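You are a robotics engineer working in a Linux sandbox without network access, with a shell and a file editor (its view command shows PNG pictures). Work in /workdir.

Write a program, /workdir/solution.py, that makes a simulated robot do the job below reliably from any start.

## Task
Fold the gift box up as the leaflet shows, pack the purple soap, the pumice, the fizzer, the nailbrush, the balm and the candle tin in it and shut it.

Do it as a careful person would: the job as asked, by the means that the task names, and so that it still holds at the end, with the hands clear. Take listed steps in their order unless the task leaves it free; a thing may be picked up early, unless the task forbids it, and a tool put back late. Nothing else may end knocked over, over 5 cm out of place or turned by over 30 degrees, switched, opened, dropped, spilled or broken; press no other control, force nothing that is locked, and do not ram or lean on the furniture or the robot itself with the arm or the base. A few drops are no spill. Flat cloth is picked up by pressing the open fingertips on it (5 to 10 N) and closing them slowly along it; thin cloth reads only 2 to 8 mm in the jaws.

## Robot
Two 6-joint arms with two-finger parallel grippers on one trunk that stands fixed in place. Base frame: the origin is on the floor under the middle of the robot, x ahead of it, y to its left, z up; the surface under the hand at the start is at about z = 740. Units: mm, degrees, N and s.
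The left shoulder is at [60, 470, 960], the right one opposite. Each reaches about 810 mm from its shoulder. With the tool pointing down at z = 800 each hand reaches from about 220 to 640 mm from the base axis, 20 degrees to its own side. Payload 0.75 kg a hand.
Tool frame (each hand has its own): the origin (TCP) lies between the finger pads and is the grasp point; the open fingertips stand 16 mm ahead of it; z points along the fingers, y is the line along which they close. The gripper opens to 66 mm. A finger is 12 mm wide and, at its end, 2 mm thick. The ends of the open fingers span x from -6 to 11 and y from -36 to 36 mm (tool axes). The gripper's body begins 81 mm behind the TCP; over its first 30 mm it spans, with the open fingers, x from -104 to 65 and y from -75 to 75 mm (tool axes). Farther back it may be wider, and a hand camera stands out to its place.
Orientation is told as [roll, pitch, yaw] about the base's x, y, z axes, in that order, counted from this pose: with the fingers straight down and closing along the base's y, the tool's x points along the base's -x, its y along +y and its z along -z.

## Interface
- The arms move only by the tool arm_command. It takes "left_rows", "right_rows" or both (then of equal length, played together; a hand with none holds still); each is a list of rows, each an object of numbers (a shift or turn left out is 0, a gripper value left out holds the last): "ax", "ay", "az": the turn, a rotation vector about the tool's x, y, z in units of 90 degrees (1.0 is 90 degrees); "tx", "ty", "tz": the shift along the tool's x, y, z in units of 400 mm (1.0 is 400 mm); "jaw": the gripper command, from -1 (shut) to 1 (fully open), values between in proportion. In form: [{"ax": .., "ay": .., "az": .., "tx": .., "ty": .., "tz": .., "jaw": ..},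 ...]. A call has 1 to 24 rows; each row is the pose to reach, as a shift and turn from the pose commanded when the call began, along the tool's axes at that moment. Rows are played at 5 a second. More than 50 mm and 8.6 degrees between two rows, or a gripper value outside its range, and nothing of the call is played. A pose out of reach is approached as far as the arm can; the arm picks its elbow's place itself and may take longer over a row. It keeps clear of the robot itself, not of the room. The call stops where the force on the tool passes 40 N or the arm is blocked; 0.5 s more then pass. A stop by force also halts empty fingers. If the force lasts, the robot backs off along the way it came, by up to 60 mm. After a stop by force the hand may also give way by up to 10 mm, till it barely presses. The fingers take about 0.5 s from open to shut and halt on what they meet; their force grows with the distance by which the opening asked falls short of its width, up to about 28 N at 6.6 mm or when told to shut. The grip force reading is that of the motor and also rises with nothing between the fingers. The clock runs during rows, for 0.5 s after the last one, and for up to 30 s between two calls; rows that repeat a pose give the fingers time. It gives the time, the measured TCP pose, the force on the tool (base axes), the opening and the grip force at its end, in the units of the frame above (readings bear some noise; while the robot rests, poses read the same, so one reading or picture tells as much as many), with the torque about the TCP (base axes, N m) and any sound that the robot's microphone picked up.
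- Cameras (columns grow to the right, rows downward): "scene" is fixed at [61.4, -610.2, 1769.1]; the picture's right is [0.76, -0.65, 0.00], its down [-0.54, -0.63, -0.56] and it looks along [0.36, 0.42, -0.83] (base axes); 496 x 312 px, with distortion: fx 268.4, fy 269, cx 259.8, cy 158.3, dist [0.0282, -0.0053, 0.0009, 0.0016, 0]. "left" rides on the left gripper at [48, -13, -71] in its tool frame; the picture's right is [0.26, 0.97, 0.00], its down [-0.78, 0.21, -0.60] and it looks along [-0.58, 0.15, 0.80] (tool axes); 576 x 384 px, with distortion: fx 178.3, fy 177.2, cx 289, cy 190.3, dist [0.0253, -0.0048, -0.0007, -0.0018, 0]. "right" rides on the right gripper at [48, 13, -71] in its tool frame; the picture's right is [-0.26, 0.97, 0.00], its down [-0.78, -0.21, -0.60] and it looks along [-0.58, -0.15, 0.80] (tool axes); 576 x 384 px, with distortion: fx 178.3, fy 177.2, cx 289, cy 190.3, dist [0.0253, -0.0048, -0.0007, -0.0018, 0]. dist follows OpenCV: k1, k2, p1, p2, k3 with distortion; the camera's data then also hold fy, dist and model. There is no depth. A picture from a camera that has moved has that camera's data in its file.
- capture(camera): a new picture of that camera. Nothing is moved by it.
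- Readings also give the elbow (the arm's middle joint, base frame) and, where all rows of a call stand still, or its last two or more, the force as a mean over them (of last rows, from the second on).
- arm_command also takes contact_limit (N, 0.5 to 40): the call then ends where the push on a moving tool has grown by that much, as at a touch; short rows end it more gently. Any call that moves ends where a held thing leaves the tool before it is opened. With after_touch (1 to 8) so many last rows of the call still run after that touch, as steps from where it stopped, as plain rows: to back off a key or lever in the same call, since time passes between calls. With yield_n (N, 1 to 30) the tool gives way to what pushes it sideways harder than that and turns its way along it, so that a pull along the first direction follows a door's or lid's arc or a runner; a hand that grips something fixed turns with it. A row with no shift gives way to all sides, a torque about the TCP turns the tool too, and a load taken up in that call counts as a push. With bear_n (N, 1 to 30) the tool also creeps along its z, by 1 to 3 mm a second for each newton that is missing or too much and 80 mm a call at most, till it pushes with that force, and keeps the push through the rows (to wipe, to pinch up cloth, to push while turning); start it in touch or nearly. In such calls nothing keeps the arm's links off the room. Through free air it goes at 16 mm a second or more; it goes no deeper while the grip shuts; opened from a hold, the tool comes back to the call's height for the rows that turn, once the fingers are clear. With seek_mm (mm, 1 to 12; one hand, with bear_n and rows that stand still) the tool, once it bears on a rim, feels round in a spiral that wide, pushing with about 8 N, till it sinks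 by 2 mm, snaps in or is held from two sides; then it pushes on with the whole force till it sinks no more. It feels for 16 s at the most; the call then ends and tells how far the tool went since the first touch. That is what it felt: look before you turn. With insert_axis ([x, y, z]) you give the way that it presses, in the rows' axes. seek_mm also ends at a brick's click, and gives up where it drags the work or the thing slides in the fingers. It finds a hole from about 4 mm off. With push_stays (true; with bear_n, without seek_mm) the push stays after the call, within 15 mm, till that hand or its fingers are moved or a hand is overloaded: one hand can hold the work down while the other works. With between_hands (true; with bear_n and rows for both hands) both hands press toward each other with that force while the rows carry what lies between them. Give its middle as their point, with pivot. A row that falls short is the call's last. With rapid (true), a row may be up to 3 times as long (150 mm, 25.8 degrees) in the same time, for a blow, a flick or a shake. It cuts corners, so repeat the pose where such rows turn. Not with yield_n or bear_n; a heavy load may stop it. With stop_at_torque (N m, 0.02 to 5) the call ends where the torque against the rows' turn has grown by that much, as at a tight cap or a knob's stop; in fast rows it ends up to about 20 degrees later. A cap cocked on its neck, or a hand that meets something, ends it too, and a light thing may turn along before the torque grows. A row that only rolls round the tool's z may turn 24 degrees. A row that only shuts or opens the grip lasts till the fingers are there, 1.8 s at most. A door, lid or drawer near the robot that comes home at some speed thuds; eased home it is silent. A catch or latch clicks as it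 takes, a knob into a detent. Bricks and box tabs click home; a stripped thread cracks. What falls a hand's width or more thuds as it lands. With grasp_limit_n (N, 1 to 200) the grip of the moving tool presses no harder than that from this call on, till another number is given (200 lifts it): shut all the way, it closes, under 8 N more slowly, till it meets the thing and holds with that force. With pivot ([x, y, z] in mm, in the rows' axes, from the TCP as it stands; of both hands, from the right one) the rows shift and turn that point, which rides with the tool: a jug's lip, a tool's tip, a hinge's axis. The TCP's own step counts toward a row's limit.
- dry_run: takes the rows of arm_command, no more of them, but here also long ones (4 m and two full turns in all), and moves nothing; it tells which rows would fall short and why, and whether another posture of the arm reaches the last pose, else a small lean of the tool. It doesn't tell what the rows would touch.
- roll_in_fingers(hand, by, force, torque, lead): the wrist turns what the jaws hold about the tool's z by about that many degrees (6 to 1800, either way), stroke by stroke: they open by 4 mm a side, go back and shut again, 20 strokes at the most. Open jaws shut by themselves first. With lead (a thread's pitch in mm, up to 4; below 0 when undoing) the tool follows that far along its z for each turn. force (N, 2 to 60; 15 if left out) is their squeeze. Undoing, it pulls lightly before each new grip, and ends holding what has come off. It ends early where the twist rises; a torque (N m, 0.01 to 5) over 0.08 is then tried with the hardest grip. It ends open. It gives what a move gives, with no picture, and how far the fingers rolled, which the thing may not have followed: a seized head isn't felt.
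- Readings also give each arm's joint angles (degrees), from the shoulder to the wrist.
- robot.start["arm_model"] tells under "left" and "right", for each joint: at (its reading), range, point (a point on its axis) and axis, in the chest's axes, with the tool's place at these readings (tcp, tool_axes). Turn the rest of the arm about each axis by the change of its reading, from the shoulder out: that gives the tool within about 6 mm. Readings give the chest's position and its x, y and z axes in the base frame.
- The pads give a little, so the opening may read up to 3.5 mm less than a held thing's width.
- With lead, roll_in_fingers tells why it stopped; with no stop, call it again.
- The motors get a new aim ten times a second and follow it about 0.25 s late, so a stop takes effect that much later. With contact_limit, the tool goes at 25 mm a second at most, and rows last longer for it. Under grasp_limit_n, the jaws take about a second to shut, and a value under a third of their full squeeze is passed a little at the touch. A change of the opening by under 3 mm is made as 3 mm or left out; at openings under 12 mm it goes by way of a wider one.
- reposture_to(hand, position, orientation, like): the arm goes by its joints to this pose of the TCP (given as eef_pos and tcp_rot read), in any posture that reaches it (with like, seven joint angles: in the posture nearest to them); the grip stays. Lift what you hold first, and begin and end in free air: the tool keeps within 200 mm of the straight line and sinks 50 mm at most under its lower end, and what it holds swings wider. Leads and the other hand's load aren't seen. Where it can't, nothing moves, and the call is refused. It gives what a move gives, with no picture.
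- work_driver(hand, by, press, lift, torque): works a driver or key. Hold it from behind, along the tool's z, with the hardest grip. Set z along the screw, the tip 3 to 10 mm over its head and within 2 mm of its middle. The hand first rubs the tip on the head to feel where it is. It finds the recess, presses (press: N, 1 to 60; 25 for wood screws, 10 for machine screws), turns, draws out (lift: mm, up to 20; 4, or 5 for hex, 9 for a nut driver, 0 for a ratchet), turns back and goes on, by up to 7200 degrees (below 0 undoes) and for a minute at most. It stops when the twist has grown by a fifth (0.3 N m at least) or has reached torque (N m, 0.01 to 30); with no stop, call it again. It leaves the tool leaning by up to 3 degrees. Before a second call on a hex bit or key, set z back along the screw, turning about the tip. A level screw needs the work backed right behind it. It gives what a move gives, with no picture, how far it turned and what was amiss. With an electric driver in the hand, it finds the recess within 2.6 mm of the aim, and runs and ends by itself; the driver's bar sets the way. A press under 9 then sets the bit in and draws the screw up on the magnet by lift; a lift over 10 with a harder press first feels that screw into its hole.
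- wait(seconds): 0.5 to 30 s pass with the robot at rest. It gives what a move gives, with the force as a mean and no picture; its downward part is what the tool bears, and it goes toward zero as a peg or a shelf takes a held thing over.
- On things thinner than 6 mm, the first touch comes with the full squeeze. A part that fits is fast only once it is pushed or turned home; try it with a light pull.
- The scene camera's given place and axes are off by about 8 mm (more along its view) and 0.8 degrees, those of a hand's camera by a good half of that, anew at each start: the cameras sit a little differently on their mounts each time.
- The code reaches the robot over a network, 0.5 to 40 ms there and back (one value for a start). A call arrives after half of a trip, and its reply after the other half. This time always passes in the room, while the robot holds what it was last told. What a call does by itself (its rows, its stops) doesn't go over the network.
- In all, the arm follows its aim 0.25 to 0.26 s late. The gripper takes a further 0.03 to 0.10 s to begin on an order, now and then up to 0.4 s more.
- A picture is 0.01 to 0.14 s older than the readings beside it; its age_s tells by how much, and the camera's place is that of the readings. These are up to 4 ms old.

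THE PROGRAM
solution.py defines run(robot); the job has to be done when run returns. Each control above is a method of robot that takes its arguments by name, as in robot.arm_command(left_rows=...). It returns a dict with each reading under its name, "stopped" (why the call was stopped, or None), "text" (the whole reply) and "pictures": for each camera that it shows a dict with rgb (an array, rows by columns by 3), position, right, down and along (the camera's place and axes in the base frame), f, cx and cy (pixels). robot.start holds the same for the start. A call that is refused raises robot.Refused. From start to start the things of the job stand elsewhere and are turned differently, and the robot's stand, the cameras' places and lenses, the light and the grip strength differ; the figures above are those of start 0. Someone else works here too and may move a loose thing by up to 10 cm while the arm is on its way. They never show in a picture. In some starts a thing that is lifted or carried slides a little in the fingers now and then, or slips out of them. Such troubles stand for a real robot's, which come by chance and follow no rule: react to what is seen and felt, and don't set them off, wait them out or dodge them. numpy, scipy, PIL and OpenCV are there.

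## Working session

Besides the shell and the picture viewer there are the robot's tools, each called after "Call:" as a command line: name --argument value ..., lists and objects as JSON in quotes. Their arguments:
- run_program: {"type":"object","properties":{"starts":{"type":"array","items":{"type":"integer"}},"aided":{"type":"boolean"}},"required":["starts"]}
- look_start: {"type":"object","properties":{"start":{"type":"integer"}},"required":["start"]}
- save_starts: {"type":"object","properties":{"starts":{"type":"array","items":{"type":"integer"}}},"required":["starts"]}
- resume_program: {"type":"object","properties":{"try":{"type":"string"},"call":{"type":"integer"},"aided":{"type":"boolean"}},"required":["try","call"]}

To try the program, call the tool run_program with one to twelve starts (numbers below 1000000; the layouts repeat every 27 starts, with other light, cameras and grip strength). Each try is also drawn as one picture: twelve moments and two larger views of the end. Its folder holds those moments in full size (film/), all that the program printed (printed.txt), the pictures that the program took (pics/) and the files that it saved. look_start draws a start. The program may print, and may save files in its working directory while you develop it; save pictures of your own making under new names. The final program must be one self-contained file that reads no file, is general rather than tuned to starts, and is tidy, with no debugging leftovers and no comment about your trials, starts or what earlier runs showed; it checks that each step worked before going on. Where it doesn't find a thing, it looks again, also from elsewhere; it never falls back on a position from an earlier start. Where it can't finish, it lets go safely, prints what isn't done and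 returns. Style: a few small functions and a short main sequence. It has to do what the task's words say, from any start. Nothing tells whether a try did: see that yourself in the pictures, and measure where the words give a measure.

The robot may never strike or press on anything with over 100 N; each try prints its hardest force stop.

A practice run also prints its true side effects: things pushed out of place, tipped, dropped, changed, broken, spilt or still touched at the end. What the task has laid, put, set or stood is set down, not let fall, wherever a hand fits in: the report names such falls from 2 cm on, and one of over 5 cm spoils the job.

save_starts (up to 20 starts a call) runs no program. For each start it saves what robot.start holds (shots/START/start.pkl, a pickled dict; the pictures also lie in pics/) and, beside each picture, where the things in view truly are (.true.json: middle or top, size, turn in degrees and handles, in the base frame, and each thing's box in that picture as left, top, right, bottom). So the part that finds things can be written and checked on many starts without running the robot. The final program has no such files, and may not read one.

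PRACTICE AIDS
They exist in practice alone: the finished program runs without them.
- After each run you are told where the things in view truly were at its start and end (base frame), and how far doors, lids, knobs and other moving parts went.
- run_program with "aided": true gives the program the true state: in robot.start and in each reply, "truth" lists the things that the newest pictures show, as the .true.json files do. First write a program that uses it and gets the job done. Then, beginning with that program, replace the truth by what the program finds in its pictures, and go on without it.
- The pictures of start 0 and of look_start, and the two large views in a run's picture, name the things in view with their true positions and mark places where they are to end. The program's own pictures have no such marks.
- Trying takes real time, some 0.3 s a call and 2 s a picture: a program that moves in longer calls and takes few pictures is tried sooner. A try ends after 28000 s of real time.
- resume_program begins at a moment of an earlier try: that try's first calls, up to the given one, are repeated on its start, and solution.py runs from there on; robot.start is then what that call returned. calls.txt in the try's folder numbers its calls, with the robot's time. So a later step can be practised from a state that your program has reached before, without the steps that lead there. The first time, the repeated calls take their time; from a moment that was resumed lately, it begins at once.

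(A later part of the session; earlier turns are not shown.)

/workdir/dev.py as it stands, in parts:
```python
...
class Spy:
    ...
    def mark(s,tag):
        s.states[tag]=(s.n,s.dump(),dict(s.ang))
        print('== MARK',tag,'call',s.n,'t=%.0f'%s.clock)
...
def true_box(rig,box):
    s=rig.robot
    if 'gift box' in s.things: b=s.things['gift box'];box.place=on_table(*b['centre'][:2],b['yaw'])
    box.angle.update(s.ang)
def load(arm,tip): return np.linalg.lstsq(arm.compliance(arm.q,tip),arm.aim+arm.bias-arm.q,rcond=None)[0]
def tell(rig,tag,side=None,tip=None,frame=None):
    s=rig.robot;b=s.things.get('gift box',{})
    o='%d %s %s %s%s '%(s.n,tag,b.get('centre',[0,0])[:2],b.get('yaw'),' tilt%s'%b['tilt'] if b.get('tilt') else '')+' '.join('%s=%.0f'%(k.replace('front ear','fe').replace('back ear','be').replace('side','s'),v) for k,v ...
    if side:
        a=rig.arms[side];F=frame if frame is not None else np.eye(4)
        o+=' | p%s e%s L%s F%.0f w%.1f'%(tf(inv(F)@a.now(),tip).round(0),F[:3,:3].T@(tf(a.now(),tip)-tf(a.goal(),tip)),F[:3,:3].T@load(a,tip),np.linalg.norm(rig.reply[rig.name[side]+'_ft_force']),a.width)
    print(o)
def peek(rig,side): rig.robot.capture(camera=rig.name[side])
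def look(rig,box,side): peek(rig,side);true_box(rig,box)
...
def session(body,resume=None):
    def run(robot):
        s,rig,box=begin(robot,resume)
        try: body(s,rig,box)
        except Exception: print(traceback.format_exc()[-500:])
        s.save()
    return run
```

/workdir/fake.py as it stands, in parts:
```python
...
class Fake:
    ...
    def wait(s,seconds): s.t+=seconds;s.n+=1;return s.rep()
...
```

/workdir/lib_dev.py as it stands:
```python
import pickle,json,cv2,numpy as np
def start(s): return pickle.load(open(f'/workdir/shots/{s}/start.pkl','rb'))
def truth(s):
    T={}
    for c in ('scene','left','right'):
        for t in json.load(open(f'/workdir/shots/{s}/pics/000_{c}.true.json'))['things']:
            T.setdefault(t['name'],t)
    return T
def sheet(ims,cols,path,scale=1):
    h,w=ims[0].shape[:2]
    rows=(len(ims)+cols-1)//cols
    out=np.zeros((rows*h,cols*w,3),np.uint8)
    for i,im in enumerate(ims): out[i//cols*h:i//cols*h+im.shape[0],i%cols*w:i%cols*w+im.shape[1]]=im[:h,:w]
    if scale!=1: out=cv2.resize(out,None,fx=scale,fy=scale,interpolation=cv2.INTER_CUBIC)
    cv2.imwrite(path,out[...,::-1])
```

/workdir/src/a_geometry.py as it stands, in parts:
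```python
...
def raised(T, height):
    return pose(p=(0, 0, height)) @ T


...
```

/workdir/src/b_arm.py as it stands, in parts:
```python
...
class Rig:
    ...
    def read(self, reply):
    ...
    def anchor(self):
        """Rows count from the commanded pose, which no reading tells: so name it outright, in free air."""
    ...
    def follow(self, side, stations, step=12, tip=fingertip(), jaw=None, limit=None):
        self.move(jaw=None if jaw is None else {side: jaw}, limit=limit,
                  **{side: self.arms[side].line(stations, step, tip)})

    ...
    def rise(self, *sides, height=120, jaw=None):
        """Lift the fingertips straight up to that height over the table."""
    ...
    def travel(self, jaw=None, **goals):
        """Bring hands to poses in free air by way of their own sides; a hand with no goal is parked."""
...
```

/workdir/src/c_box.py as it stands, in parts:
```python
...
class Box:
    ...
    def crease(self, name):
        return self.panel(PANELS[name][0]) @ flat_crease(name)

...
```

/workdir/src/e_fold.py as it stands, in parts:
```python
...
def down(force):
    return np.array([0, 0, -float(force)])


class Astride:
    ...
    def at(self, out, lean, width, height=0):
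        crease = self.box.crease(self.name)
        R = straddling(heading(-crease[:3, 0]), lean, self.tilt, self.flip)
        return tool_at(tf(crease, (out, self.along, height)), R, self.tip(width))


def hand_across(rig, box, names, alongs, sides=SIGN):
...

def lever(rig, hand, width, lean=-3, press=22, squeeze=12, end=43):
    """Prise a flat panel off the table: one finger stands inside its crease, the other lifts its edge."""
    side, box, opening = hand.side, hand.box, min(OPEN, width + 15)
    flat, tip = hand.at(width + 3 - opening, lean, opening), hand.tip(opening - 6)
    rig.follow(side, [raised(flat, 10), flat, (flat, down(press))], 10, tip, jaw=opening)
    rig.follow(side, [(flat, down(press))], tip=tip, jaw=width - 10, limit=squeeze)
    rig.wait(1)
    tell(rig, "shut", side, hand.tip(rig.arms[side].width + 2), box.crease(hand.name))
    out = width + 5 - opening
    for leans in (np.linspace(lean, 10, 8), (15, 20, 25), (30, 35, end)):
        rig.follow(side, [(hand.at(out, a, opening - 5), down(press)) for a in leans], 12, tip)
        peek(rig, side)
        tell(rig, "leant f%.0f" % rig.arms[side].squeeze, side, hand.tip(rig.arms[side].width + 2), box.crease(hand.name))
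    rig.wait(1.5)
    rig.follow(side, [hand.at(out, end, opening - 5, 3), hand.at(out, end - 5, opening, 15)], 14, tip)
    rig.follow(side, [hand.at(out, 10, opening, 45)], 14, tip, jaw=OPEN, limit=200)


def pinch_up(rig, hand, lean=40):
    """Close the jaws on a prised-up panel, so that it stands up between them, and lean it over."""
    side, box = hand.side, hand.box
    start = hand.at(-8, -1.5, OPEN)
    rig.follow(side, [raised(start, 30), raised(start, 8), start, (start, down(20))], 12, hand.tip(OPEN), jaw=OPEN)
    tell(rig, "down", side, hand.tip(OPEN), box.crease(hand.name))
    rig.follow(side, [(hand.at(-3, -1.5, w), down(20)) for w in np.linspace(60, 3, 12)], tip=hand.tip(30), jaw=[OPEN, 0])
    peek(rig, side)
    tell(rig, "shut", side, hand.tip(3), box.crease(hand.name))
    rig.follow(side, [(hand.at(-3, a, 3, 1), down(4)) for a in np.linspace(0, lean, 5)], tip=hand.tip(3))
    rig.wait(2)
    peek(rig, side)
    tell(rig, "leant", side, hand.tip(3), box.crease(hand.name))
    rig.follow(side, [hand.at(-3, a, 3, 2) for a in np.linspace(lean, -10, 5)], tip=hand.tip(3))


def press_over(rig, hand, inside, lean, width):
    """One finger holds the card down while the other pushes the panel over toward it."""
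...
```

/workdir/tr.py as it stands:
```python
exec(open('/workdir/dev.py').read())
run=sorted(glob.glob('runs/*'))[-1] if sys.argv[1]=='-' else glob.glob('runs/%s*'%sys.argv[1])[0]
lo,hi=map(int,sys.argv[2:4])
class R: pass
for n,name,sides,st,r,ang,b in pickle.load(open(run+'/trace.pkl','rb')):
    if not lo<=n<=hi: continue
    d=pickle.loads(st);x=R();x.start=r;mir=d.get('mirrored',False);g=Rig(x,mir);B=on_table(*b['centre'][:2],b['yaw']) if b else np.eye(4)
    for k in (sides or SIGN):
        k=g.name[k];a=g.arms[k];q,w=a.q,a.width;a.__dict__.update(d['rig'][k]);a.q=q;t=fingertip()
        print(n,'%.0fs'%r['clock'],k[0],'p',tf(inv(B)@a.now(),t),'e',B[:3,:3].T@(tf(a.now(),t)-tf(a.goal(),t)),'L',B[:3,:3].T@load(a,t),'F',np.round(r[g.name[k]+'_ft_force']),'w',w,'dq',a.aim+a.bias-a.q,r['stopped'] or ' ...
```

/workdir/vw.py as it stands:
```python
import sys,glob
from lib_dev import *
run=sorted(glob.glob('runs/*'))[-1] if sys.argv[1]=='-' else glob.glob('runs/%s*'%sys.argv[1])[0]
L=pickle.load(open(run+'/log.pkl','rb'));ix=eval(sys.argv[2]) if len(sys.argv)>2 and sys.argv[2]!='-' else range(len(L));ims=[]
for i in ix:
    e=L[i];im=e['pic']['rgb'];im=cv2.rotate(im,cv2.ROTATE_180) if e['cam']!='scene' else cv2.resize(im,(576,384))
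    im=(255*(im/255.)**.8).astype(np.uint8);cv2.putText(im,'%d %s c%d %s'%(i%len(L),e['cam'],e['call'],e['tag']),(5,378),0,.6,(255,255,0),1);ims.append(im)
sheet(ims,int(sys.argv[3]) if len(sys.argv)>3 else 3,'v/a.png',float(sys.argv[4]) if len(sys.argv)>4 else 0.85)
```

```bash
cd /workdir; cat > solution.py <<'E'
exec(open('/workdir/dev.py').read())
def body(s,rig,box):
  rig.travel();rig.anchor()
  for name,side in (('side+','left'),('side-','right')):
    h=hand_across(rig,box,[name],(-50,0,50),[side]);a=rig.arms[side]
    rig.travel(jaw={side:OPEN},**{side:h.at(0,0,50,120)});rig.follow(side,[h.at(0,0,50,45)],25);look(rig,box,side)
    W=51
    for press,lim in ((22,13),(22,15),(22,17),(22,20),(18,13),(18,15)):
        true_box(rig,box);tip=h.tip(W);G=lambda l:h.at(0,l,W);P=down(press)
        rig.follow(side,[raised(G(-4),10),G(-4),(G(-4),P)],10,tip,jaw=60,limit=200);o='%s'%((press,lim),)
        def st():
            true_box(rig,box);return ' |w%.1f f%.0f x%.1f N%.0f'%(a.width,a.squeeze,tf(inv(box.crease(h.name))@a.now(),h.tip(a.width))[0],-load(a,tip)[2])
        rig.follow(side,[(G(l),P) for l in np.linspace(-3.5,2,12)],tip=tip,jaw=40,limit=lim);o+=st()
        rig.follow(side,[(G(l),P) for l in np.linspace(3.5,10,5)],tip=tip);o+=st()
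        peek(rig,side);print(o,'a%.0f'%s.ang[h.name],s.things['gift box']['centre'][:2])
        rig.follow(side,[h.at(0,2,W,2),h.at(0,2,W,6)],10,tip);rig.follow(side,[raised(G(0),14)],jaw=60,limit=200)
run=session(body)
E
python3 fake.py | grep -v '|'
```

```text
    . room 24
Traceback (most recent call last):
  File "<string>", line 70, in run
  File "<string>", line 15, in body
KeyError: 'side+'

robot time 18.700000000000003 cpu 0.17096281051635742
```

Call:
resume_program --try "029_start0" --call 3 --aided true

```text
start 0: the program ran to its end; ended at 94 s after 56 calls; force stops 1, the hardest at 40 N; side effects: none; picture: runs/036_start0/film.png
truly, at the start (base frame, mm): gift box middle [390.0, 13.0, 741.0], turned 12.0 degrees; purple soap middle [550.0, 255.0, 750.0], turned 81.0 degrees; gift box inside top [389.0, 14.0, 743.0], turned 12.0 degrees; pumice middle [572.0, 496.0, 750.0], turned 145.0 degrees; fizzer middle [681.0, -171.0, 749.0], turned 29.0 degrees; nailbrush middle [674.0, -369.0, 751.0], turned 100.0 degrees; balm middle [423.0, 543.0, 749.0], turned 128.0 degrees; candle tin middle [529.0, -372.0, 749.0], turned -107.0 degrees; gift box left back ear middle [256.0, 104.0, 741.0], turned to 0.0 degrees (shut 90.0, open 0.0); gift box back wall middle [365.0, 127.0, 741.0], turned to -0.0 degrees (shut 90.0, open 0.0); gift box left lid wing middle [242.0, 219.0, 741.0], turned to 0.0 degrees (shut 90.0, open 0.0); gift box left side middle [280.0, -11.0, 741.0], turned to 0.0 degrees (shut 90.0, open 0.0); gift box lid middle [342.0, 237.0, 741.0], turned to 0.0 degrees (shut 90.0, open 0.0); gift box right back ear middle [475.0, 150.0, 741.0], turned to 0.0 degrees (shut 90.0, open 0.0); gift box right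 lid wing middle [441.0, 261.0, 741.0], turned to 0.0 degrees (shut 90.0, open 0.0); gift box lid flap middle [320.0, 342.0, 741.0], turned to 0.0 degrees (shut 90.0, open 0.0)
truly, at the end (base frame, mm): gift box middle [400.0, 18.0, 741.0], turned 14.0 degrees; purple soap middle [550.0, 255.0, 750.0], turned 81.0 degrees; gift box inside top [400.0, 20.0, 743.0], turned 14.0 degrees; pumice middle [572.0, 496.0, 750.0], turned 145.0 degrees; fizzer middle [681.0, -171.0, 749.0], turned 29.0 degrees; nailbrush middle [674.0, -369.0, 751.0], turned 100.0 degrees; balm middle [423.0, 543.0, 749.0], turned 128.0 degrees; candle tin middle [529.0, -372.0, 749.0], turned -107.0 degrees; gift box left front ear middle [319.0, -123.0, 742.0], turned to 0.2 degrees (shut 90.0, open 0.0); gift box left side middle [291.0, -9.0, 742.0], turned to 0.0 degrees (shut 90.0, open 0.0); gift box front wall middle [428.0, -96.0, 742.0], turned to 0.2 degrees (shut 90.0, open 0.0); gift box wall top middle [435.0, -124.0, 742.0], turned to -0.1 degrees (shut 90.0, open 0.0); gift box inner wall middle [442.0, -152.0, 742.0], turned to -0.0 degrees (shut 90.0, open 0.0); gift box left back ear middle [263.0, 104.0, 742.0], turned to 0.1 degrees (shut 90.0, open 0.0); gift box back wall middle [372.0, 132.0, 742.0], turned to 0.0 degrees (shut 90.0, open 0.0); gift box right front ear middle [537.0, -69.0, 742.0], turned to 0.3 degrees (shut 90.0, open 0.0)
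truly, parts that move: gift box left back ear turns from 90 (shut) to 0 (open) degrees: 0 at the start, 0 to 0.1 on the way, 0.1 at the end; gift box back wall turns from 90 (shut) to 0 (open) degrees: -0 at the start, -0 to 0.3 on the way, 0 at the end; gift box left lid wing turns from 90 (shut) to 0 (open) degrees: 0 at the start, 0 to 0 on the way, -0 at the end; gift box left side turns from 90 (shut) to 0 (open) degrees: 0 at the start, 0 to 11.2 on the way, 0 at the end; gift box lid turns from 90 (shut) to 0 (open) degrees: 0 at the start, -0.3 to 0 on the way, -0.1 at the end; gift box right back ear turns from 90 (shut) to 0 (open) degrees: 0 at the start, 0 to 0.8 on the way, 0.8 at the end; gift box right lid wing turns from 90 (shut) to 0 (open) degrees: 0 at the start, 0 to 0 on the way, 0 at the end; gift box lid flap turns from 90 (shut) to 0 (open) degrees: 0 at the start, 0 to 0 on the way, 0 at the end
    . room 24
(22, 13) |w49.0 f12 x0.2 N20 |w48.6 f10 x-0.2 N24 a12 [392.0, 13.0]
(22, 15) |w49.0 f13 x-0.5 N21 |w46.2 f14 x1.4 N23 a12 [395.0, 15.0]
(22, 17) |w39.4 f0 x6.5 N21 |w38.8 f0 x6.3 N20 a0 [396.0, 16.0]
(22, 20) |w44.9 f14 x3.8 N22 |w39.4 f0 x3.8 N23 a0 [399.0, 17.0]
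(18, 13) |w47.9 f11 x1.5 N18 |w47.6 f14 x1.3 N18 a12 [401.0, 18.0]
(18, 15) |w43.2 f9 x5.1 N18 |w39.4 f0 x5.7 N20 a0 [403.0, 19.0]
    . room 7
(22, 13) |w51.7 f13 x-1.3 N26 |w49.3 f13 x0.7 N24 a11 [401.0, 18.0]
,
    ~~~~~~~~~^^^^^^^^^^^^^^^^^^^^^^^^^^^^^^^^^^^^^^^^^^^^^^^^^^^^^^^
              **{side: self.arms[side].line(stations, step, tip)})
              ^^^^^^^^^^^^^^^^^^^^^^^^^^^^^^^^^^^^^^^^^^^^^^^^^^^^
  File "/workdir/src/b_arm.py", line 222, in move
    raise Trouble(self.reply["stopped"] or "a move fell short")
<run_path>.Trouble: stopped in row 1 (right hand): the force on the tool passed its limit at 40 N (the readings are from after the stop); the commanded pose is now the measured one
```

```bash
cd /workdir; python3 - <<'E'
s=open('src/e_fold.py').read()
old=s[s.index('def lever('):s.index('def pinch_up(')]
new='''def lever(rig, hand, width, press=19, end=45):
    """Prise a flat panel off the table: one finger stands in its crease, the other lifts its edge."""
    side, box, tip = hand.side, hand.box, hand.tip(width)
    flat = hand.at(0, -4, width)
    rig.follow(side, [raised(flat, 10), flat, (flat, down(press))], 10, tip, jaw=min(OPEN, width + 9))
    for leans, squeeze in ((np.r_[-3.5:2:12j, 3.5:9:4j], 12), ((11, 13, 15, 18), 17), ((20, 24, 32, 40, end), 25)):
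        rig.follow(side, [(hand.at(0, a, width), down(press)) for a in leans], 12, tip, jaw=width - 12, limit=squeeze)
        peek(rig, side)
        tell(rig, "leant f%.0f" % rig.arms[side].squeeze, side, hand.tip(rig.arms[side].width + 2), box.crease(hand.name))
    rig.wait(1.5)
    rig.follow(side, [(hand.at(0, a, width), down(10)) for a in (end - 10, end - 22)], 14, tip)
    rig.follow(side, [hand.at(0, end - 22, width, 3), hand.at(0, 10, width, 20), hand.at(0, 0, width, 45)], 14, tip, jaw=[width - 12, OPEN, OPEN], limit=200)


'''
open('src/e_fold.py','w').write(s.replace(old,new).replace("down(20)","down(19)"))
E
cat > solution.py <<'E'
exec(open('/workdir/dev.py').read())
def body(s,rig,box):
    rig.travel();rig.anchor()
    h=hand_across(rig,box,['side+','side-'],(-50,0,50));side=h.side;print(h.name,side,h.along,h.tilt,h.flip)
    rig.travel(jaw={side:OPEN},**{side:h.at(0,0,50,120)});rig.follow(side,[h.at(0,0,50,45)],25);look(rig,box,side)
    lever(rig,h,51);look(rig,box,side);tell(rig,'levered');s.mark('lev')
    if box.angle[h.name]<8: return
    pinch_up(rig,h)
    rig.follow(side,[h.at(-15,-10,OPEN,10),h.at(-25,0,OPEN,70)],jaw=OPEN);look(rig,box,side);tell(rig,'pinched');s.mark('pin')
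    press_over(rig,h,50,35,40);look(rig,box,side);tell(rig,'pressed');s.mark('pre')
run=session(body)
E
python3 fake.py | tail -3
```

```text
side+ left 50 12 1
== MARK lev call 18 t=28
robot time 28.5 cpu 0.3062138557434082
```

Call:
run_program --starts '[0]' --aided true

```text
start 0: the program ran to its end; ended at 29 s after 18 calls; force stops 0; side effects: none; picture: runs/037_start0/film.png
truly, at the start (base frame, mm): gift box middle [390.0, 13.0, 741.0], turned 12.0 degrees; purple soap middle [550.0, 255.0, 750.0], turned 81.0 degrees; gift box inside top [389.0, 14.0, 743.0], turned 12.0 degrees; pumice middle [572.0, 496.0, 750.0], turned 145.0 degrees; fizzer middle [681.0, -171.0, 749.0], turned 29.0 degrees; nailbrush middle [674.0, -369.0, 751.0], turned 100.0 degrees; balm middle [423.0, 543.0, 749.0], turned 128.0 degrees; candle tin middle [529.0, -372.0, 749.0], turned -107.0 degrees; gift box left back ear middle [256.0, 104.0, 741.0], turned to 0.0 degrees (shut 90.0, open 0.0); gift box back wall middle [365.0, 127.0, 741.0], turned to -0.0 degrees (shut 90.0, open 0.0); gift box left lid wing middle [242.0, 219.0, 741.0], turned to 0.0 degrees (shut 90.0, open 0.0); gift box left side middle [280.0, -11.0, 741.0], turned to 0.0 degrees (shut 90.0, open 0.0); gift box lid middle [342.0, 237.0, 741.0], turned to 0.0 degrees (shut 90.0, open 0.0); gift box right back ear middle [475.0, 150.0, 741.0], turned to 0.0 degrees (shut 90.0, open 0.0); gift box right lid wing middle [441.0, 261.0, 741.0], turned to 0.0 degrees (shut 90.0, open 0.0); gift box lid flap middle [320.0, 342.0, 741.0], turned to 0.0 degrees (shut 90.0, open 0.0)
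truly, at the end (base frame, mm): gift box middle [384.0, 14.0, 742.0], turned 12.0 degrees; purple soap middle [550.0, 255.0, 750.0], turned 81.0 degrees; gift box inside top [384.0, 15.0, 743.0], turned 12.0 degrees; fizzer middle [681.0, -171.0, 749.0], turned 29.0 degrees; nailbrush middle [674.0, -369.0, 751.0], turned 100.0 degrees; balm middle [423.0, 543.0, 749.0], turned 128.0 degrees; candle tin middle [529.0, -372.0, 749.0], turned -107.0 degrees; gift box right side middle [494.0, 37.0, 742.0], turned to 1.1 degrees (shut 90.0, open 0.0); gift box right back ear middle [470.0, 151.0, 742.0], turned to 0.1 degrees (shut 90.0, open 0.0); gift box back wall middle [360.0, 128.0, 742.0], turned to -0.0 degrees (shut 90.0, open 0.0); gift box right front ear middle [518.0, -78.0, 742.0], turned to -0.0 degrees (shut 90.0, open 0.0); gift box right lid wing middle [436.0, 262.0, 742.0], turned to 0.0 degrees (shut 90.0, open 0.0); gift box front wall middle [409.0, -101.0, 742.0], turned to 0.1 degrees (shut 90.0, open 0.0); gift box lid middle [337.0, 238.0, 741.0], turned to 0.0 degrees (shut 90.0, open 0.0); gift box wall top middle [415.0, -129.0, 742.0], turned to -0.0 degrees (shut 90.0, open 0.0); leaflet middle [734.0, 129.0, 873.0], turned -88.0 degrees
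truly, parts that move: gift box left back ear turns from 90 (shut) to 0 (open) degrees: 0 at the start, 0 to 0 on the way, 0 at the end; gift box back wall turns from 90 (shut) to 0 (open) degrees: -0 at the start, -0 to 0.1 on the way, -0 at the end; gift box left lid wing turns from 90 (shut) to 0 (open) degrees: 0 at the start, 0 to 0 on the way, 0 at the end; gift box left side turns from 90 (shut) to 0 (open) degrees: 0 at the start, 0 to 0 on the way, -0 at the end; gift box lid turns from 90 (shut) to 0 (open) degrees: 0 at the start, -0.1 to 0 on the way, 0 at the end; gift box right back ear turns from 90 (shut) to 0 (open) degrees: 0 at the start, 0 to 0.1 on the way, 0.1 at the end; gift box right lid wing turns from 90 (shut) to 0 (open) degrees: 0 at the start, 0 to 0 on the way, 0 at the end; gift box lid flap turns from 90 (shut) to 0 (open) degrees: 0 at the start, 0 to 0 on the way, 0 at the end
    . room 24
side+ left 50 12 1
10 leant f10 [392.0, 13.0] 12.0 s+=11 | p[ 2. 52. -0.] e[ 1.4  1.9 -0.5] L[  1.3  -2.6 -20.5] F16 w47.3
12 leant f0 [393.0, 14.0] 12.0  | p[ 4. 52. -0.] e[-0.3  2.2 -1.5] L[  1.1  -1.8 -19.4] F15 w40.5
14 leant f0 [393.0, 14.0] 12.0 s+=1 | p[ 2. 52. -0.] e[-1.1  2.  -3.8] L[  1.3  -2.  -17.8] F20 w38.8
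18 levered [384.0, 14.0] 12.0 s+=1
== MARK lev call 18 t=29
```

```bash
cd /workdir; cat > solution.py <<'E'
exec(open('/workdir/dev.py').read())
def body(s,rig,box):
  rig.travel();rig.anchor()
  for name,side,N in (('side+','left',22),('side-','right',18)):
    h=hand_across(rig,box,[name],(-50,0,50),[side]);a=rig.arms[side]
    rig.travel(jaw={side:OPEN},**{side:h.at(0,0,50,120)});rig.follow(side,[h.at(0,0,50,45)],25);look(rig,box,side)
    W=51;lim=12 if N>20 else 11
    for k in range(4):
        true_box(rig,box);tip=h.tip(58);G=lambda l:h.at(-7,l,58);P=down(N)
        rig.follow(side,[raised(G(-3.5),10),G(-3.5),(G(-3.5),P)],10,tip,jaw=65,limit=200);o=''
        rig.follow(side,[(G(l),P) for l in np.linspace(-3,2,10)],tip=tip,jaw=40,limit=lim)
        o+='w%.1f f%.0f N%.0f:'%(a.width,a.squeeze,-load(a,tip)[2])
        for l in range(4,44,3):
            rig.follow(side,[(G(x),P) for x in (l-2,l-1,l)],tip=tip);o+=' %.0f'%a.width
            if a.width<44: break
        rig.follow(side,[h.at(-7,l/2,58,2),h.at(-7,2,58,10)],10,tip);rig.follow(side,[raised(G(0),25)],jaw=65,limit=200)
        peek(rig,side);print(o,'lean',l,'set %.1f'%s.ang.get(h.name,0),s.things['gift box']['centre'][:2])
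run=session(body)
E
python3 fake.py | grep -v 'lean'
```

```text
    . room 24
    . room 17
robot time 87.0 cpu 0.5824787616729736
```

Call:
resume_program --try "029_start0" --call 3 --aided true

```text
start 0: the program ran to its end; ended at 66 s after 43 calls; force stops 0; side effects: none; picture: runs/038_start0/film.png
truly, at the start (base frame, mm): gift box middle [390.0, 13.0, 741.0], turned 12.0 degrees; purple soap middle [550.0, 255.0, 750.0], turned 81.0 degrees; gift box inside top [389.0, 14.0, 743.0], turned 12.0 degrees; pumice middle [572.0, 496.0, 750.0], turned 145.0 degrees; fizzer middle [681.0, -171.0, 749.0], turned 29.0 degrees; nailbrush middle [674.0, -369.0, 751.0], turned 100.0 degrees; balm middle [423.0, 543.0, 749.0], turned 128.0 degrees; candle tin middle [529.0, -372.0, 749.0], turned -107.0 degrees; gift box left back ear middle [256.0, 104.0, 741.0], turned to 0.0 degrees (shut 90.0, open 0.0); gift box back wall middle [365.0, 127.0, 741.0], turned to -0.0 degrees (shut 90.0, open 0.0); gift box left lid wing middle [242.0, 219.0, 741.0], turned to 0.0 degrees (shut 90.0, open 0.0); gift box left side middle [280.0, -11.0, 741.0], turned to 0.0 degrees (shut 90.0, open 0.0); gift box lid middle [342.0, 237.0, 741.0], turned to 0.0 degrees (shut 90.0, open 0.0); gift box right back ear middle [475.0, 150.0, 741.0], turned to 0.0 degrees (shut 90.0, open 0.0); gift box right lid wing middle [441.0, 261.0, 741.0], turned to 0.0 degrees (shut 90.0, open 0.0); gift box lid flap middle [320.0, 342.0, 741.0], turned to 0.0 degrees (shut 90.0, open 0.0)
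truly, at the end (base frame, mm): gift box middle [401.0, 16.0, 741.0], turned 12.0 degrees; gift box inside top [401.0, 18.0, 743.0], turned 12.0 degrees; pumice middle [572.0, 496.0, 750.0], turned 145.0 degrees; fizzer middle [681.0, -171.0, 749.0], turned 29.0 degrees; nailbrush middle [674.0, -369.0, 751.0], turned 100.0 degrees; candle tin middle [529.0, -372.0, 749.0], turned -107.0 degrees; gift box right side middle [509.0, 40.0, 751.0], turned to 21.2 degrees (shut 90.0, open 0.0); gift box right back ear middle [483.0, 154.0, 751.0], turned to 0.1 degrees (shut 90.0, open 0.0); gift box back wall middle [376.0, 131.0, 742.0], turned to 0.0 degrees (shut 90.0, open 0.0); gift box right front ear middle [534.0, -75.0, 751.0], turned to -0.0 degrees (shut 90.0, open 0.0); gift box right lid wing middle [450.0, 265.0, 742.0], turned to 0.0 degrees (shut 90.0, open 0.0); gift box front wall middle [426.0, -98.0, 742.0], turned to 0.1 degrees (shut 90.0, open 0.0); gift box lid middle [351.0, 240.0, 742.0], turned to -0.0 degrees (shut 90.0, open 0.0); gift box wall top middle [433.0, -126.0, 742.0], turned to -0.0 degrees (shut 90.0, open 0.0); gift box left side middle [291.0, -8.0, 741.0], turned to -0.0 degrees (shut 90.0, open 0.0); gift box left back ear middle [266.0, 106.0, 742.0], turned to 0.0 degrees (shut 90.0, open 0.0)
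truly, parts that move: gift box left back ear turns from 90 (shut) to 0 (open) degrees: 0 at the start, 0 to 0 on the way, 0 at the end; gift box back wall turns from 90 (shut) to 0 (open) degrees: -0 at the start, -0 to 0.2 on the way, 0 at the end; gift box left lid wing turns from 90 (shut) to 0 (open) degrees: 0 at the start, 0 to 0 on the way, 0 at the end; gift box left side turns from 90 (shut) to 0 (open) degrees: 0 at the start, 0 to 0 on the way, -0 at the end; gift box lid turns from 90 (shut) to 0 (open) degrees: 0 at the start, -0.2 to 0 on the way, -0 at the end; gift box right back ear turns from 90 (shut) to 0 (open) degrees: 0 at the start, 0 to 0.1 on the way, 0.1 at the end; gift box right lid wing turns from 90 (shut) to 0 (open) degrees: 0 at the start, 0 to 0 on the way, 0 at the end; gift box lid flap turns from 90 (shut) to 0 (open) degrees: 0 at the start, 0 to 0 on the way, 0 at the end
    . room 24
w59.2 f10 N23: 59 59 58 41 lean 13 set 0.1 [397.0, 13.0]
w57.5 f10 N21: 57 57 57 56 39 lean 16 set 2.6 [402.0, 15.0]
ove(jaw=None if jaw is None else {side: jaw}, limit=limit,
    ~~~~~~~~~^^^^^^^^^^^^^^^^^^^^^^^^^^^^^^^^^^^^^^^^^^^^^^^^^^^^^^^
              **{side: self.arms[side].line(stations, step, tip)})
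              ^^^^^^^^^^^^^^^^^^^^^^^^^^^^^^^^^^^^^^^^^^^^^^^^^^^^
  File "/workdir/src/b_arm.py", line 222, in move
    raise Trouble(self.reply["stopped"] or "a move fell short")
<run_path>.Trouble: stopped in row 10 (left hand): the held thing left the tool; the commanded pose is now the measured one
```

```bash
cd /workdir; python3 tr.py - 17 41 | cut -c1-150; python3 - <<'E'
import pickle
for n,name,sides,st,r,ang,b in pickle.load(open('runs/038_start0/trace.pkl','rb'))[-14:]: print(n,r['left_width'],r['left_finger_force'],r['text'][:150].replace('\n',' ') if r['stopped'] else '')
E
```

```text
17 29s l p [110.8  50.   -0.7] e [ 1.8 -0.  -0.3] L [ -1.    1.5 -19.7] F [ 4. -4. 29.] w 64.6 dq [-0.2  2.9  1.5 -0.3  0.4  0.1] 
18 32s l p [106.7  50.2   1.9] e [ 1.1  1.5 -0.6] L [  1.1  -1.5 -22.1] F [10. -8. 12.] w 57.5 dq [ 0.   3.   1.3 -0.5  0.2 -0.5] 
19 34s l p [106.3  50.1   3.3] e [ 0.7  1.4 -0.2] L [  0.9  -1.1 -22.2] F [ 9. -8. 15.] w 57.1 dq [ 0.1  3.3  0.7 -0.8  0.9 -0.2] 
20 35s l p [106.2  50.3   4.7] e [ 0.8  1.6 -0.4] L [  1.3  -1.9 -22.4] F [ 7. -6. 14.] w 57.1 dq [ 0.1  3.2  1.  -0.3  0.7 -0.5] 
21 36s l p [105.9  50.4   5.9] e [ 0.7  1.7 -0.7] L [  1.4  -2.  -22.2] F [ 8. -6. 15.] w 56.8 dq [ 0.2  3.1  1.1 -0.6  0.5 -0.1] 
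22 37s l p [106.3  50.2   7.9] e [ 0.4  1.7 -0.2] L [  2.1  -2.9 -23.1] F [ 7. -7. 15.] w 56.4 dq [ 0.1  3.2  1.  -0.2  0.7 -0.4] 
23 39s l p [98.7 50.2  7.1] e [-4.8  1.3 -2.5] L [  5.1  -5.8 -24.4] F [ 0. -1. 16.] w 39.1 dq [-0.4  3.   1.   0.3  0.2 -0.5] 
24 41s l p [104.7  49.6  13. ] e [1.  0.5 0.5] L [ 0.3 -0.8 -0.6] F [-7.  6.  2.] w 39.8 dq [ 0.   0.   0.1  0.3 -0.1 -0.3] 
25 42s l p [103.4  48.7  27.5] e [-0.3 -0.4  1. ] L [ 0.2 -0.1 -0.7] F [ 0. -0. -3.] w 64.9 dq [-0.1  0.3 -0.3 -0.   0.4  0.1] 
27 44s l p [110.7  50.6  -0.8] e [ 1.8  0.6 -0.5] L [ -0.3   0.3 -20.5] F [ 2. -2. 32.] w 63.9 dq [-0.1  2.9  1.6 -0.4  0.1  0.2] 
28 47s l p [106.6  52.    2.1] e [ 1.8  2.1 -0.4] L [  0.4  -0.8 -21.8] F [ 8. -6. 15.] w 57.1 dq [ 0.2  3.3  0.8 -0.7  0.8  0. ] 
29 48s l p [106.6  52.2   3.2] e [ 1.8  2.3 -0.3] L [  0.9  -1.6 -22.2] F [10. -7. 15.] w 56.8 dq [ 0.2  3.3  0.8 -0.4  0.8 -0.4] 
30 49s l p [105.9  52.6   4.6] e [ 1.3  2.7 -0.5] L [  1.6  -2.5 -22.9] F [ 8. -6. 15.] w 56.4 dq [ 0.3  3.3  0.7 -0.7  0.9 -0.2] 
31 50s l p [106.6  50.6   6. ] e [ 1.3  2.5 -0.6] L [  1.7  -2.7 -22.7] F [ 8. -6. 15.] w 56.4 dq [ 0.2  3.2  0.9 -0.3  0.8 -0.4] 
32 51s l p [106.5  50.6   7.4] e [ 1.5  2.6 -0.7] L [  2.1  -3.4 -22.8] F [ 6. -4. 16.] w 56.1 dq [ 0.3  3.   1.5 -0.5  0.1 -0.2] 
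33 52s l p [105.8  50.6   9.2] e [ 1.2  2.6 -0.4] L [  2.7  -4.1 -23.6] F [ 6. -4. 17.] w 55.8 dq [ 0.2  3.1  1.3  0.   0.3 -0.4] 
34 54s l p [109.   51.7   9.6] e [ 3.9  3.9 -1.5] L [ -0.4  -0.9 -20.6] F [ 6. -3. 15.] w 48.3 dq [ 0.6  3.1  0.9  0.3  1.2 -0.4] 
35 55s l p [109.   50.7  10.7] e [ 3.7  4.  -1.8] L [  0.4  -1.9 -20.6] F [ 8. -5. 16.] w 48.3 dq [ 0.6  3.   1.2 -0.   0.8 -0.1] 
36 56s l p [108.5  50.7  12.2] e [ 3.8  4.1 -1.7] L [  1.3  -3.1 -21.4] F [ 7. -6. 15.] w 48.3 dq [ 0.5  2.8  1.7  0.2 -0.  -0.1] 
37 57s l p [107.6  50.7  13.1] e [ 3.6  4.  -2.3] L [  1.9  -3.9 -20.9] F [ 8. -6. 14.] w 47.9 dq [ 0.6  2.8  1.7 -0.3  0.2  0.5] 
38 58s l p [106.3  51.   14.7] e [ 3.1  4.3 -2. ] L [  2.2  -4.5 -21.8] F [ 7. -5. 12.] w 47.9 dq [0.7 3.  1.2 0.2 0.7 0.1] 
39 60s l p [105.9  51.5  15.8] e [ 2.6  5.  -2.2] L [  2.6  -4.9 -22.9] F [ 6. -6. 13.] w 47.6 dq [ 0.5  2.9  1.2  0.9  0.1 -0.5] 
40 61s l p [105.   51.9  16.6] e [ 2.5  5.4 -2.7] L [  4.2  -7.  -23.5] F [-3.  4. 28.] w 47.6 dq [ 0.4  2.8  1.4  0.6 -0.3 -0.2] 
41 62s l p [104.1  51.7  17.7] e [ 2.5  5.2 -2.8] L [  3.1  -5.7 -22.7] F [-1.  0. 27.] w 47.6 dq [ 0.5  2.9  1.2  0.8 -0.1 -0.3] 
30 56.4 10.6 
31 56.4 9.5 
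32 56.1 10.8 
33 55.8 10.1 
34 48.3 10.6 
35 48.3 10.5 
36 48.3 10.8 
37 47.9 9.2 
38 47.9 9.9 
39 47.6 10.5 
40 47.6 10.3 
41 47.6 10.0 
42 47.6 10.2 
43 40.5 0.1 clock: 66.4 left_eef_pos: [493.6, 86.0, 771.8] left_tcp_rot: [16.7, -12.4, -78.8] left_ft_force: [0.4, -1.6, -0.2] left_torque: [-0.01, 0.01, 0.08] le
```

```bash
cd /workdir; ls runs/038_start0 runs/038_start0/film; python3 vw.py - "[1,2]" 2 1.0
```

```text
runs/038_start0:
calls.txt
film
film.png
log.pkl
pics
printed.txt
solution.py
states.pkl
trace.pkl

runs/038_start0/film:
00_0s.png
01_5s.png
02_12s.png
03_19s.png
04_24s.png
05_29s.png
06_41s.png
07_47s.png
08_52s.png
09_58s.png
10_64s.png
11_66s.png
```

```bash
cd /workdir; python3 - <<'E'
s=open('src/e_fold.py').read()
old=s[s.index('def lever('):s.index('def pinch_up(')]
new='''def lever(rig, hand, width, press=19, push=5, squeeze=13, end=43):
    """Prise a flat panel off the table: one finger stands inside its crease, the other lifts its edge."""
    side, arm, tip = hand.side, rig.arms[hand.side], hand.tip(width + 6)
    force = down(press) - push * hand.box.crease(hand.name)[:3, 0]
    flat = hand.at(-6, -3.5, width + 6)
    rig.follow(side, [raised(flat, 10), flat, (flat, down(press))], 10, tip, jaw=min(OPEN, width + 14), limit=200)
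    rig.follow(side, [(hand.at(-6, a, width + 6), down(press)) for a in (-3, -2.5, -2, -1.5, -1)], tip=tip, jaw=width - 14, limit=squeeze)
    lean, o = -1, "w%.0f" % arm.width
    while lean < end and arm.width > width - 8:
        leans = lean + np.linspace(1, 4.4, 4)
        rig.follow(side, [(hand.at(-6, a, width + 6), force) for a in leans], tip=tip)
        lean = leans[-1]
        o += " %.0f" % arm.width
    held = arm.width > width - 8
    print("   ", hand.name, o, "N%.0f P%.0f" % (-load(arm, tip)[2], -load(arm, tip) @ hand.box.crease(hand.name)[:3, 0]), "lean %.0f" % lean)
    rig.follow(side, [(hand.at(-6, lean / 2, width + 6), down(8))], tip=tip)
    rig.follow(side, [hand.at(-6, lean / 3, width + 6, 3), hand.at(-6, 0, width + 6, 40)], 14, tip, jaw=[OPEN], limit=200)
    return held


'''
open('src/e_fold.py','w').write(s.replace(old,new))
E
cat > solution.py <<'E'
exec(open('/workdir/dev.py').read())
def body(s,rig,box):
  rig.travel();rig.anchor()
  for name,W,al in (('side+',51,(-50,0,50)),('side-',51,(-50,0,50)),('inner',50,(0,)),('wing+',42.5,(-20,0,20)),('flap',42.4,(-30,0,30))):
    try: h=hand_across(rig,box,[name],al)
    except Trouble: print(name,'no');continue
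    side=h.side
    rig.travel(jaw={side:OPEN},**{side:h.at(0,0,50,120)});rig.follow(side,[h.at(0,0,50,45)],25);look(rig,box,side)
    for k in range(4):
        try: ok=lever(rig,h,W)
        except Trouble as e: print(str(e)[:60]);ok=False;rig.rise(side,height=40,jaw={side:OPEN});rig.anchor()
        look(rig,box,side);print(side,h.tilt,'set %.1f'%box.angle[name],s.things['gift box']['centre'][:2])
        if ok or box.angle[name]>12: break
    s.mark(name)
run=session(body)
E
python3 fake.py | grep -v 'lean' | grep -v '^left\|^right' | head -20
```

```text
    . room 24
== MARK side+ call 27 t=39
    . room 13
== MARK side- call 52 t=75
    . room 23
== MARK inner call 77 t=108
    . room 29
== MARK wing+ call 102 t=141
    . room 29
== MARK flap call 127 t=174
robot time 173.79999999999995 cpu 1.1989893913269043
```

Call:
resume_program --try "029_start0" --call 3 --aided true

```text
start 0: the program ran to its end; ended at 183 s after 123 calls; force stops 0; side effects: none; picture: runs/039_start0/film.png
truly, at the start (base frame, mm): gift box middle [390.0, 13.0, 741.0], turned 12.0 degrees; purple soap middle [550.0, 255.0, 750.0], turned 81.0 degrees; gift box inside top [389.0, 14.0, 743.0], turned 12.0 degrees; pumice middle [572.0, 496.0, 750.0], turned 145.0 degrees; fizzer middle [681.0, -171.0, 749.0], turned 29.0 degrees; nailbrush middle [674.0, -369.0, 751.0], turned 100.0 degrees; balm middle [423.0, 543.0, 749.0], turned 128.0 degrees; candle tin middle [529.0, -372.0, 749.0], turned -107.0 degrees; gift box left back ear middle [256.0, 104.0, 741.0], turned to 0.0 degrees (shut 90.0, open 0.0); gift box back wall middle [365.0, 127.0, 741.0], turned to -0.0 degrees (shut 90.0, open 0.0); gift box left lid wing middle [242.0, 219.0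, 741.0], turned to 0.0 degrees (shut 90.0, open 0.0); gift box left side middle [280.0, -11.0, 741.0], turned to 0.0 degrees (shut 90.0, open 0.0); gift box lid middle [342.0, 237.0, 741.0], turned to 0.0 degrees (shut 90.0, open 0.0); gift box right back ear middle [475.0, 150.0, 741.0], turned to 0.0 degrees (shut 90.0, open 0.0); gift box right lid wing middle [441.0, 261.0, 741.0], turned to 0.0 degrees (shut 90.0, open 0.0); gift box lid flap middle [320.0, 342.0, 741.0], turned to 0.0 degrees (shut 90.0, open 0.0)
truly, at the end (base frame, mm): gift box middle [378.0, 17.0, 742.0], turned 15.0 degrees; purple soap middle [550.0, 255.0, 750.0], turned 81.0 degrees; gift box inside top [377.0, 18.0, 743.0], turned 15.0 degrees; pumice middle [572.0, 496.0, 750.0], turned 145.0 degrees; fizzer middle [681.0, -171.0, 749.0], turned 29.0 degrees; nailbrush middle [674.0, -369.0, 751.0], turned 100.0 degrees; balm middle [423.0, 543.0, 749.0], turned 128.0 degrees; candle tin middle [529.0, -372.0, 749.0], turned -107.0 degrees; gift box lid flap middle [289.0, 340.0, 748.0], turned to 17.3 degrees (shut 90.0, open 0.0); gift box lid middle [317.0, 238.0, 741.0], turned to -0.0 degrees (shut 90.0, open 0.0); gift box right lid wing middle [412.0, 267.0, 750.0], turned to 26.6 degrees (shut 90.0, open 0.0); gift box left lid wing middle [218.0, 214.0, 742.0], turned to 0.2 degrees (shut 90.0, open 0.0); gift box back wall middle [347.0, 130.0, 741.0], turned to 0.0 degrees (shut 90.0, open 0.0); gift box right back ear middle [454.0, 159.0, 750.0], turned to 0.0 degrees (shut 90.0, open 0.0); gift box left back ear middle [240.0, 100.0, 750.0], turned to -0.0 degrees (shut 90.0, open 0.0); gift box right side middle [485.0, 46.0, 750.0], turned to 18.5 degrees (shut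 90.0, open 0.0)
truly, parts that move: gift box left back ear turns from 90 (shut) to 0 (open) degrees: 0 at the start, 0 to 0 on the way, -0 at the end; gift box back wall turns from 90 (shut) to 0 (open) degrees: -0 at the start, -0.1 to 0.2 on the way, 0 at the end; gift box left lid wing turns from 90 (shut) to 0 (open) degrees: 0 at the start, 0 to 0.2 on the way, 0.2 at the end; gift box left side turns from 90 (shut) to 0 (open) degrees: 0 at the start, 0 to 48.6 on the way, 19.7 at the end; gift box lid turns from 90 (shut) to 0 (open) degrees: 0 at the start, -0.2 to 0.1 on the way, -0 at the end; gift box right back ear turns from 90 (shut) to 0 (open) degrees: 0 at the start, 0 to 0.1 on the way, 0 at the end; gift box right lid wing turns from 90 (shut) to 0 (open) degrees: 0 at the start, 0 to 56.5 on the way, 26.6 at the end; gift box lid flap turns from 90 (shut) to 0 (open) degrees: 0 at the start, 0 to 50.6 on the way, 17.3 at the end
    . room 24
    side+ w51 47 47 47 47 47 47 47 47 47 47 47 N21 P1 lean 47
left 12 set 18.5 [384.0, 14.0]
== MARK side+ call 23 t=37
    . room 17
    side- w60 59 59 59 58 53 48 48 48 48 47 47 N16 P4 lean 47
stopped in row 4 (right hand): the held thing left the tool;
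right 24 set 19.8 [390.0, 18.0]
== MARK side- call 46 t=69
    . room 20
    inner w50 50 50 50 50 50 49 47 46 46 46 46 N17 P5 lean 47
right -12 set 18.1 [388.0, 26.0]
== MARK inner call 68 t=103
    . room 29
    wing+ w41 39 39 39 39 39 27 N21 P-2 lean 25
left 0 set 5.1 [381.0, 23.0]
    wing+ w41 41 40 40 40 40 40 40 40 40 40 39 N19 P2 lean 47
left 0 set 26.6 [377.0, 22.0]
== MARK wing+ call 100 t=151
    . room 27
    flap w48 48 48 47 47 46 40 40 40 40 40 39 N17 P8 lean 47
stopped in row 6 (left hand): the held thing left the tool; 
left 0 set 17.3 [378.0, 17.0]
== MARK flap call 123 t=183
```

```bash
cd /workdir; python3 - <<'E'
s=open('src/e_fold.py').read()
s=s.replace('''    rig.follow(side, [(hand.at(-6, lean / 2, width + 6), down(8))], tip=tip)
    rig.follow(side, [hand.at(-6, lean / 3, width + 6, 3), hand.at(-6, 0, width + 6, 40)], 14, tip, jaw=[OPEN], limit=200)
''','''    rig.follow(side, [hand.at(-6, lean - 8, width + 6, 3), hand.at(-6, 0, width + 6, 40)], 14, tip, jaw=OPEN, limit=200)
''')
open('src/e_fold.py','w').write(s)
E
cat > solution.py <<'E'
exec(open('/workdir/dev.py').read())
def body(s,rig,box):
  for name in ('side+','side-'):
    h=hand_across(rig,box,[name],(-50,0,50));side=h.side
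    rig.travel(jaw={side:OPEN},**{side:h.at(0,0,50,120)});rig.follow(side,[h.at(0,0,50,55)],25);look(rig,box,side)
    pinch_up(rig,h)
    rig.follow(side,[h.at(-15,-10,OPEN,10),h.at(-25,0,OPEN,70)],jaw=OPEN);look(rig,box,side);tell(rig,'pinched');s.mark('pin'+name)
    press_over(rig,h,50,35,40);look(rig,box,side);tell(rig,'pressed');s.mark('pre'+name)
run=session(body,('039_start0','flap'))
E
python3 fake.py | tail -8
```

```text
    . room 24
== MARK pinside+ call 137 t=28
== MARK preside+ call 145 t=45
    . room 13
== MARK pinside- call 159 t=71
== MARK preside- call 167 t=87
robot time 86.59999999999997 cpu 0.6087074279785156
```

Call:
resume_program --try "039_start0" --call 123 --aided true

```text
start 0: the program ran to its end; ended at 247 s after 30 calls; force stops 1, the hardest at 40 N; side effects: gift box left side is still touched; picture: runs/040_start0/film.png
truly, at the start (base frame, mm): gift box middle [390.0, 13.0, 741.0], turned 12.0 degrees; purple soap middle [550.0, 255.0, 750.0], turned 81.0 degrees; gift box inside top [389.0, 14.0, 743.0], turned 12.0 degrees; pumice middle [572.0, 496.0, 750.0], turned 145.0 degrees; fizzer middle [681.0, -171.0, 749.0], turned 29.0 degrees; nailbrush middle [674.0, -369.0, 751.0], turned 100.0 degrees; balm middle [423.0, 543.0, 749.0], turned 128.0 degrees; candle tin middle [529.0, -372.0, 749.0], turned -107.0 degrees; gift box left back ear middle [256.0, 104.0, 741.0], turned to 0.0 degrees (shut 90.0, open 0.0); gift box back wall middle [365.0, 127.0, 741.0], turned to -0.0 degrees (shut 90.0, open 0.0); gift box left lid wing middle [242.0, 219.0, 741.0], turned to 0.0 degrees (shut 90.0, open 0.0); gift box left side middle [280.0, -11.0, 741.0], turned to 0.0 degrees (shut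 90.0, open 0.0); gift box lid middle [342.0, 237.0, 741.0], turned to 0.0 degrees (shut 90.0, open 0.0); gift box right back ear middle [475.0, 150.0, 741.0], turned to 0.0 degrees (shut 90.0, open 0.0); gift box right lid wing middle [441.0, 261.0, 741.0], turned to 0.0 degrees (shut 90.0, open 0.0); gift box lid flap middle [320.0, 342.0, 741.0], turned to 0.0 degrees (shut 90.0, open 0.0)
truly, at the end (base frame, mm): gift box middle [365.0, 11.0, 741.0], turned 14.0 degrees; purple soap middle [550.0, 255.0, 750.0], turned 81.0 degrees; gift box inside top [365.0, 13.0, 743.0], turned 14.0 degrees; pumice middle [572.0, 496.0, 750.0], turned 145.0 degrees; fizzer middle [681.0, -171.0, 749.0], turned 29.0 degrees; nailbrush middle [674.0, -369.0, 751.0], turned 100.0 degrees; balm middle [423.0, 543.0, 749.0], turned 128.0 degrees; candle tin middle [529.0, -372.0, 749.0], turned -107.0 degrees; gift box left front ear middle [287.0, -129.0, 753.0], turned to 0.1 degrees (shut 90.0, open 0.0); gift box left side middle [259.0, -15.0, 753.0], turned to 25.7 degrees (shut 90.0, open 0.0); gift box front wall middle [394.0, -102.0, 742.0], turned to 0.4 degrees (shut 90.0, open 0.0); gift box wall top middle [401.0, -130.0, 742.0], turned to -0.7 degrees (shut 90.0, open 0.0); gift box inner wall middle [407.0, -157.0, 749.0], turned to 18.1 degrees (shut 90.0, open 0.0); gift box left back ear middle [231.0, 98.0, 753.0], turned to -0.0 degrees (shut 90.0, open 0.0); gift box back wall middle [337.0, 125.0, 742.0], turned to 0.0 degrees (shut 90.0, open 0.0); gift box right front ear middle [497.0, -77.0, 758.0], turned to -0.0 degrees (shut 90.0, open 0.0)
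truly, parts that move: gift box left back ear turns from 90 (shut) to 0 (open) degrees: 0 at the start, 0 to 0 on the way, -0 at the end; gift box back wall turns from 90 (shut) to 0 (open) degrees: -0 at the start, -0.1 to 0.2 on the way, 0 at the end; gift box left lid wing turns from 90 (shut) to 0 (open) degrees: 0 at the start, 0 to 0.2 on the way, 0.2 at the end; gift box left side turns from 90 (shut) to 0 (open) degrees: 0 at the start, 0 to 48.6 on the way, 25.7 at the end; gift box lid turns from 90 (shut) to 0 (open) degrees: 0 at the start, -0.2 to 0.1 on the way, -0 at the end; gift box right back ear turns from 90 (shut) to 0 (open) degrees: 0 at the start, 0 to 0.1 on the way, 0 at the end; gift box right lid wing turns from 90 (shut) to 0 (open) degrees: 0 at the start, 0 to 56.5 on the way, 26.5 at the end; gift box lid flap turns from 90 (shut) to 0 (open) degrees: 0 at the start, 0 to 50.6 on the way, 17.3 at the end
    . room 29
129 down [378.0, 17.0] 15.0 wing+=27 rim=-1 s+=18 s-=20 | p[-8. 51. -2.] e[ 0.4  1.4 -1.7] L[ -0.5   0.5 -17.3] F19 w65.6
131 shut [367.0, 18.0] 16.0 wing+=26 rim=-1 s+=25 s-=20 | p[11. 57.  1.] e[13.7  6.7  1.2] L[ -2.9  -0.4 -18.9] F15 w38.1
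134 leant [363.0, 5.0] 14.0 wing+=26 s+=73 s-=20 | p[-4. 39. 21.] e[ -0.7 -10.8  20.1] L[  5.   -6.1 -20.6] F20 w29.6
137 pinched [363.0, 6.0] 14.0 wing+=26 rim=-1 s+=39 s-=20
== MARK pinside+ call 137 t=211
139 down [363.0, 6.0] 14.0 wing+=26 s+=39 s-=20 | p[-52.  48.  -1.] e[-2.  -1.6 -0.8] L[ -1.2   3.9 -16.1] F21 w63.9
142 over [365.0, 8.0] 15.0 rim=-1 s+=39 s-=20 | p[-50.  50.  -1.] e[ 0.4 -0.5 -0.6] L[ -1.4   3.1 -17.2] F21 w38.1
145 pressed [363.0, 9.0] 15.0 wing+=26 rim=-1 s+=39 s-=20
== MARK preside+ call 145 t=228
    . room 13
152 down [363.0, 9.0] 15.0 inner=18 rim=-1 s+=39 s-=20 | p[-5. 50.  1.] e[ 2.9 -0.3  1.1] L[ -3.5  -2.6 -23.6] F30 w66.0

    ~~~~~~~~~^^^^^^^^^^^^^^^^^^^^^^^^^^^^^^^^^^^^^^^^^^^^^^^^^^^^^^^
              **{side: self.arms[side].line(stations, step, tip)})
              ^^^^^^^^^^^^^^^^^^^^^^^^^^^^^^^^^^^^^^^^^^^^^^^^^^^^
  File "/workdir/src/b_arm.py", line 222, in move
    raise Trouble(self.reply["stopped"] or "a move fell short")
<run_path>.Trouble: stopped in row 11 (right hand): the force on the tool passed its limit at 40 N (the readings are from after the stop); the commanded pose is now the measured one
```

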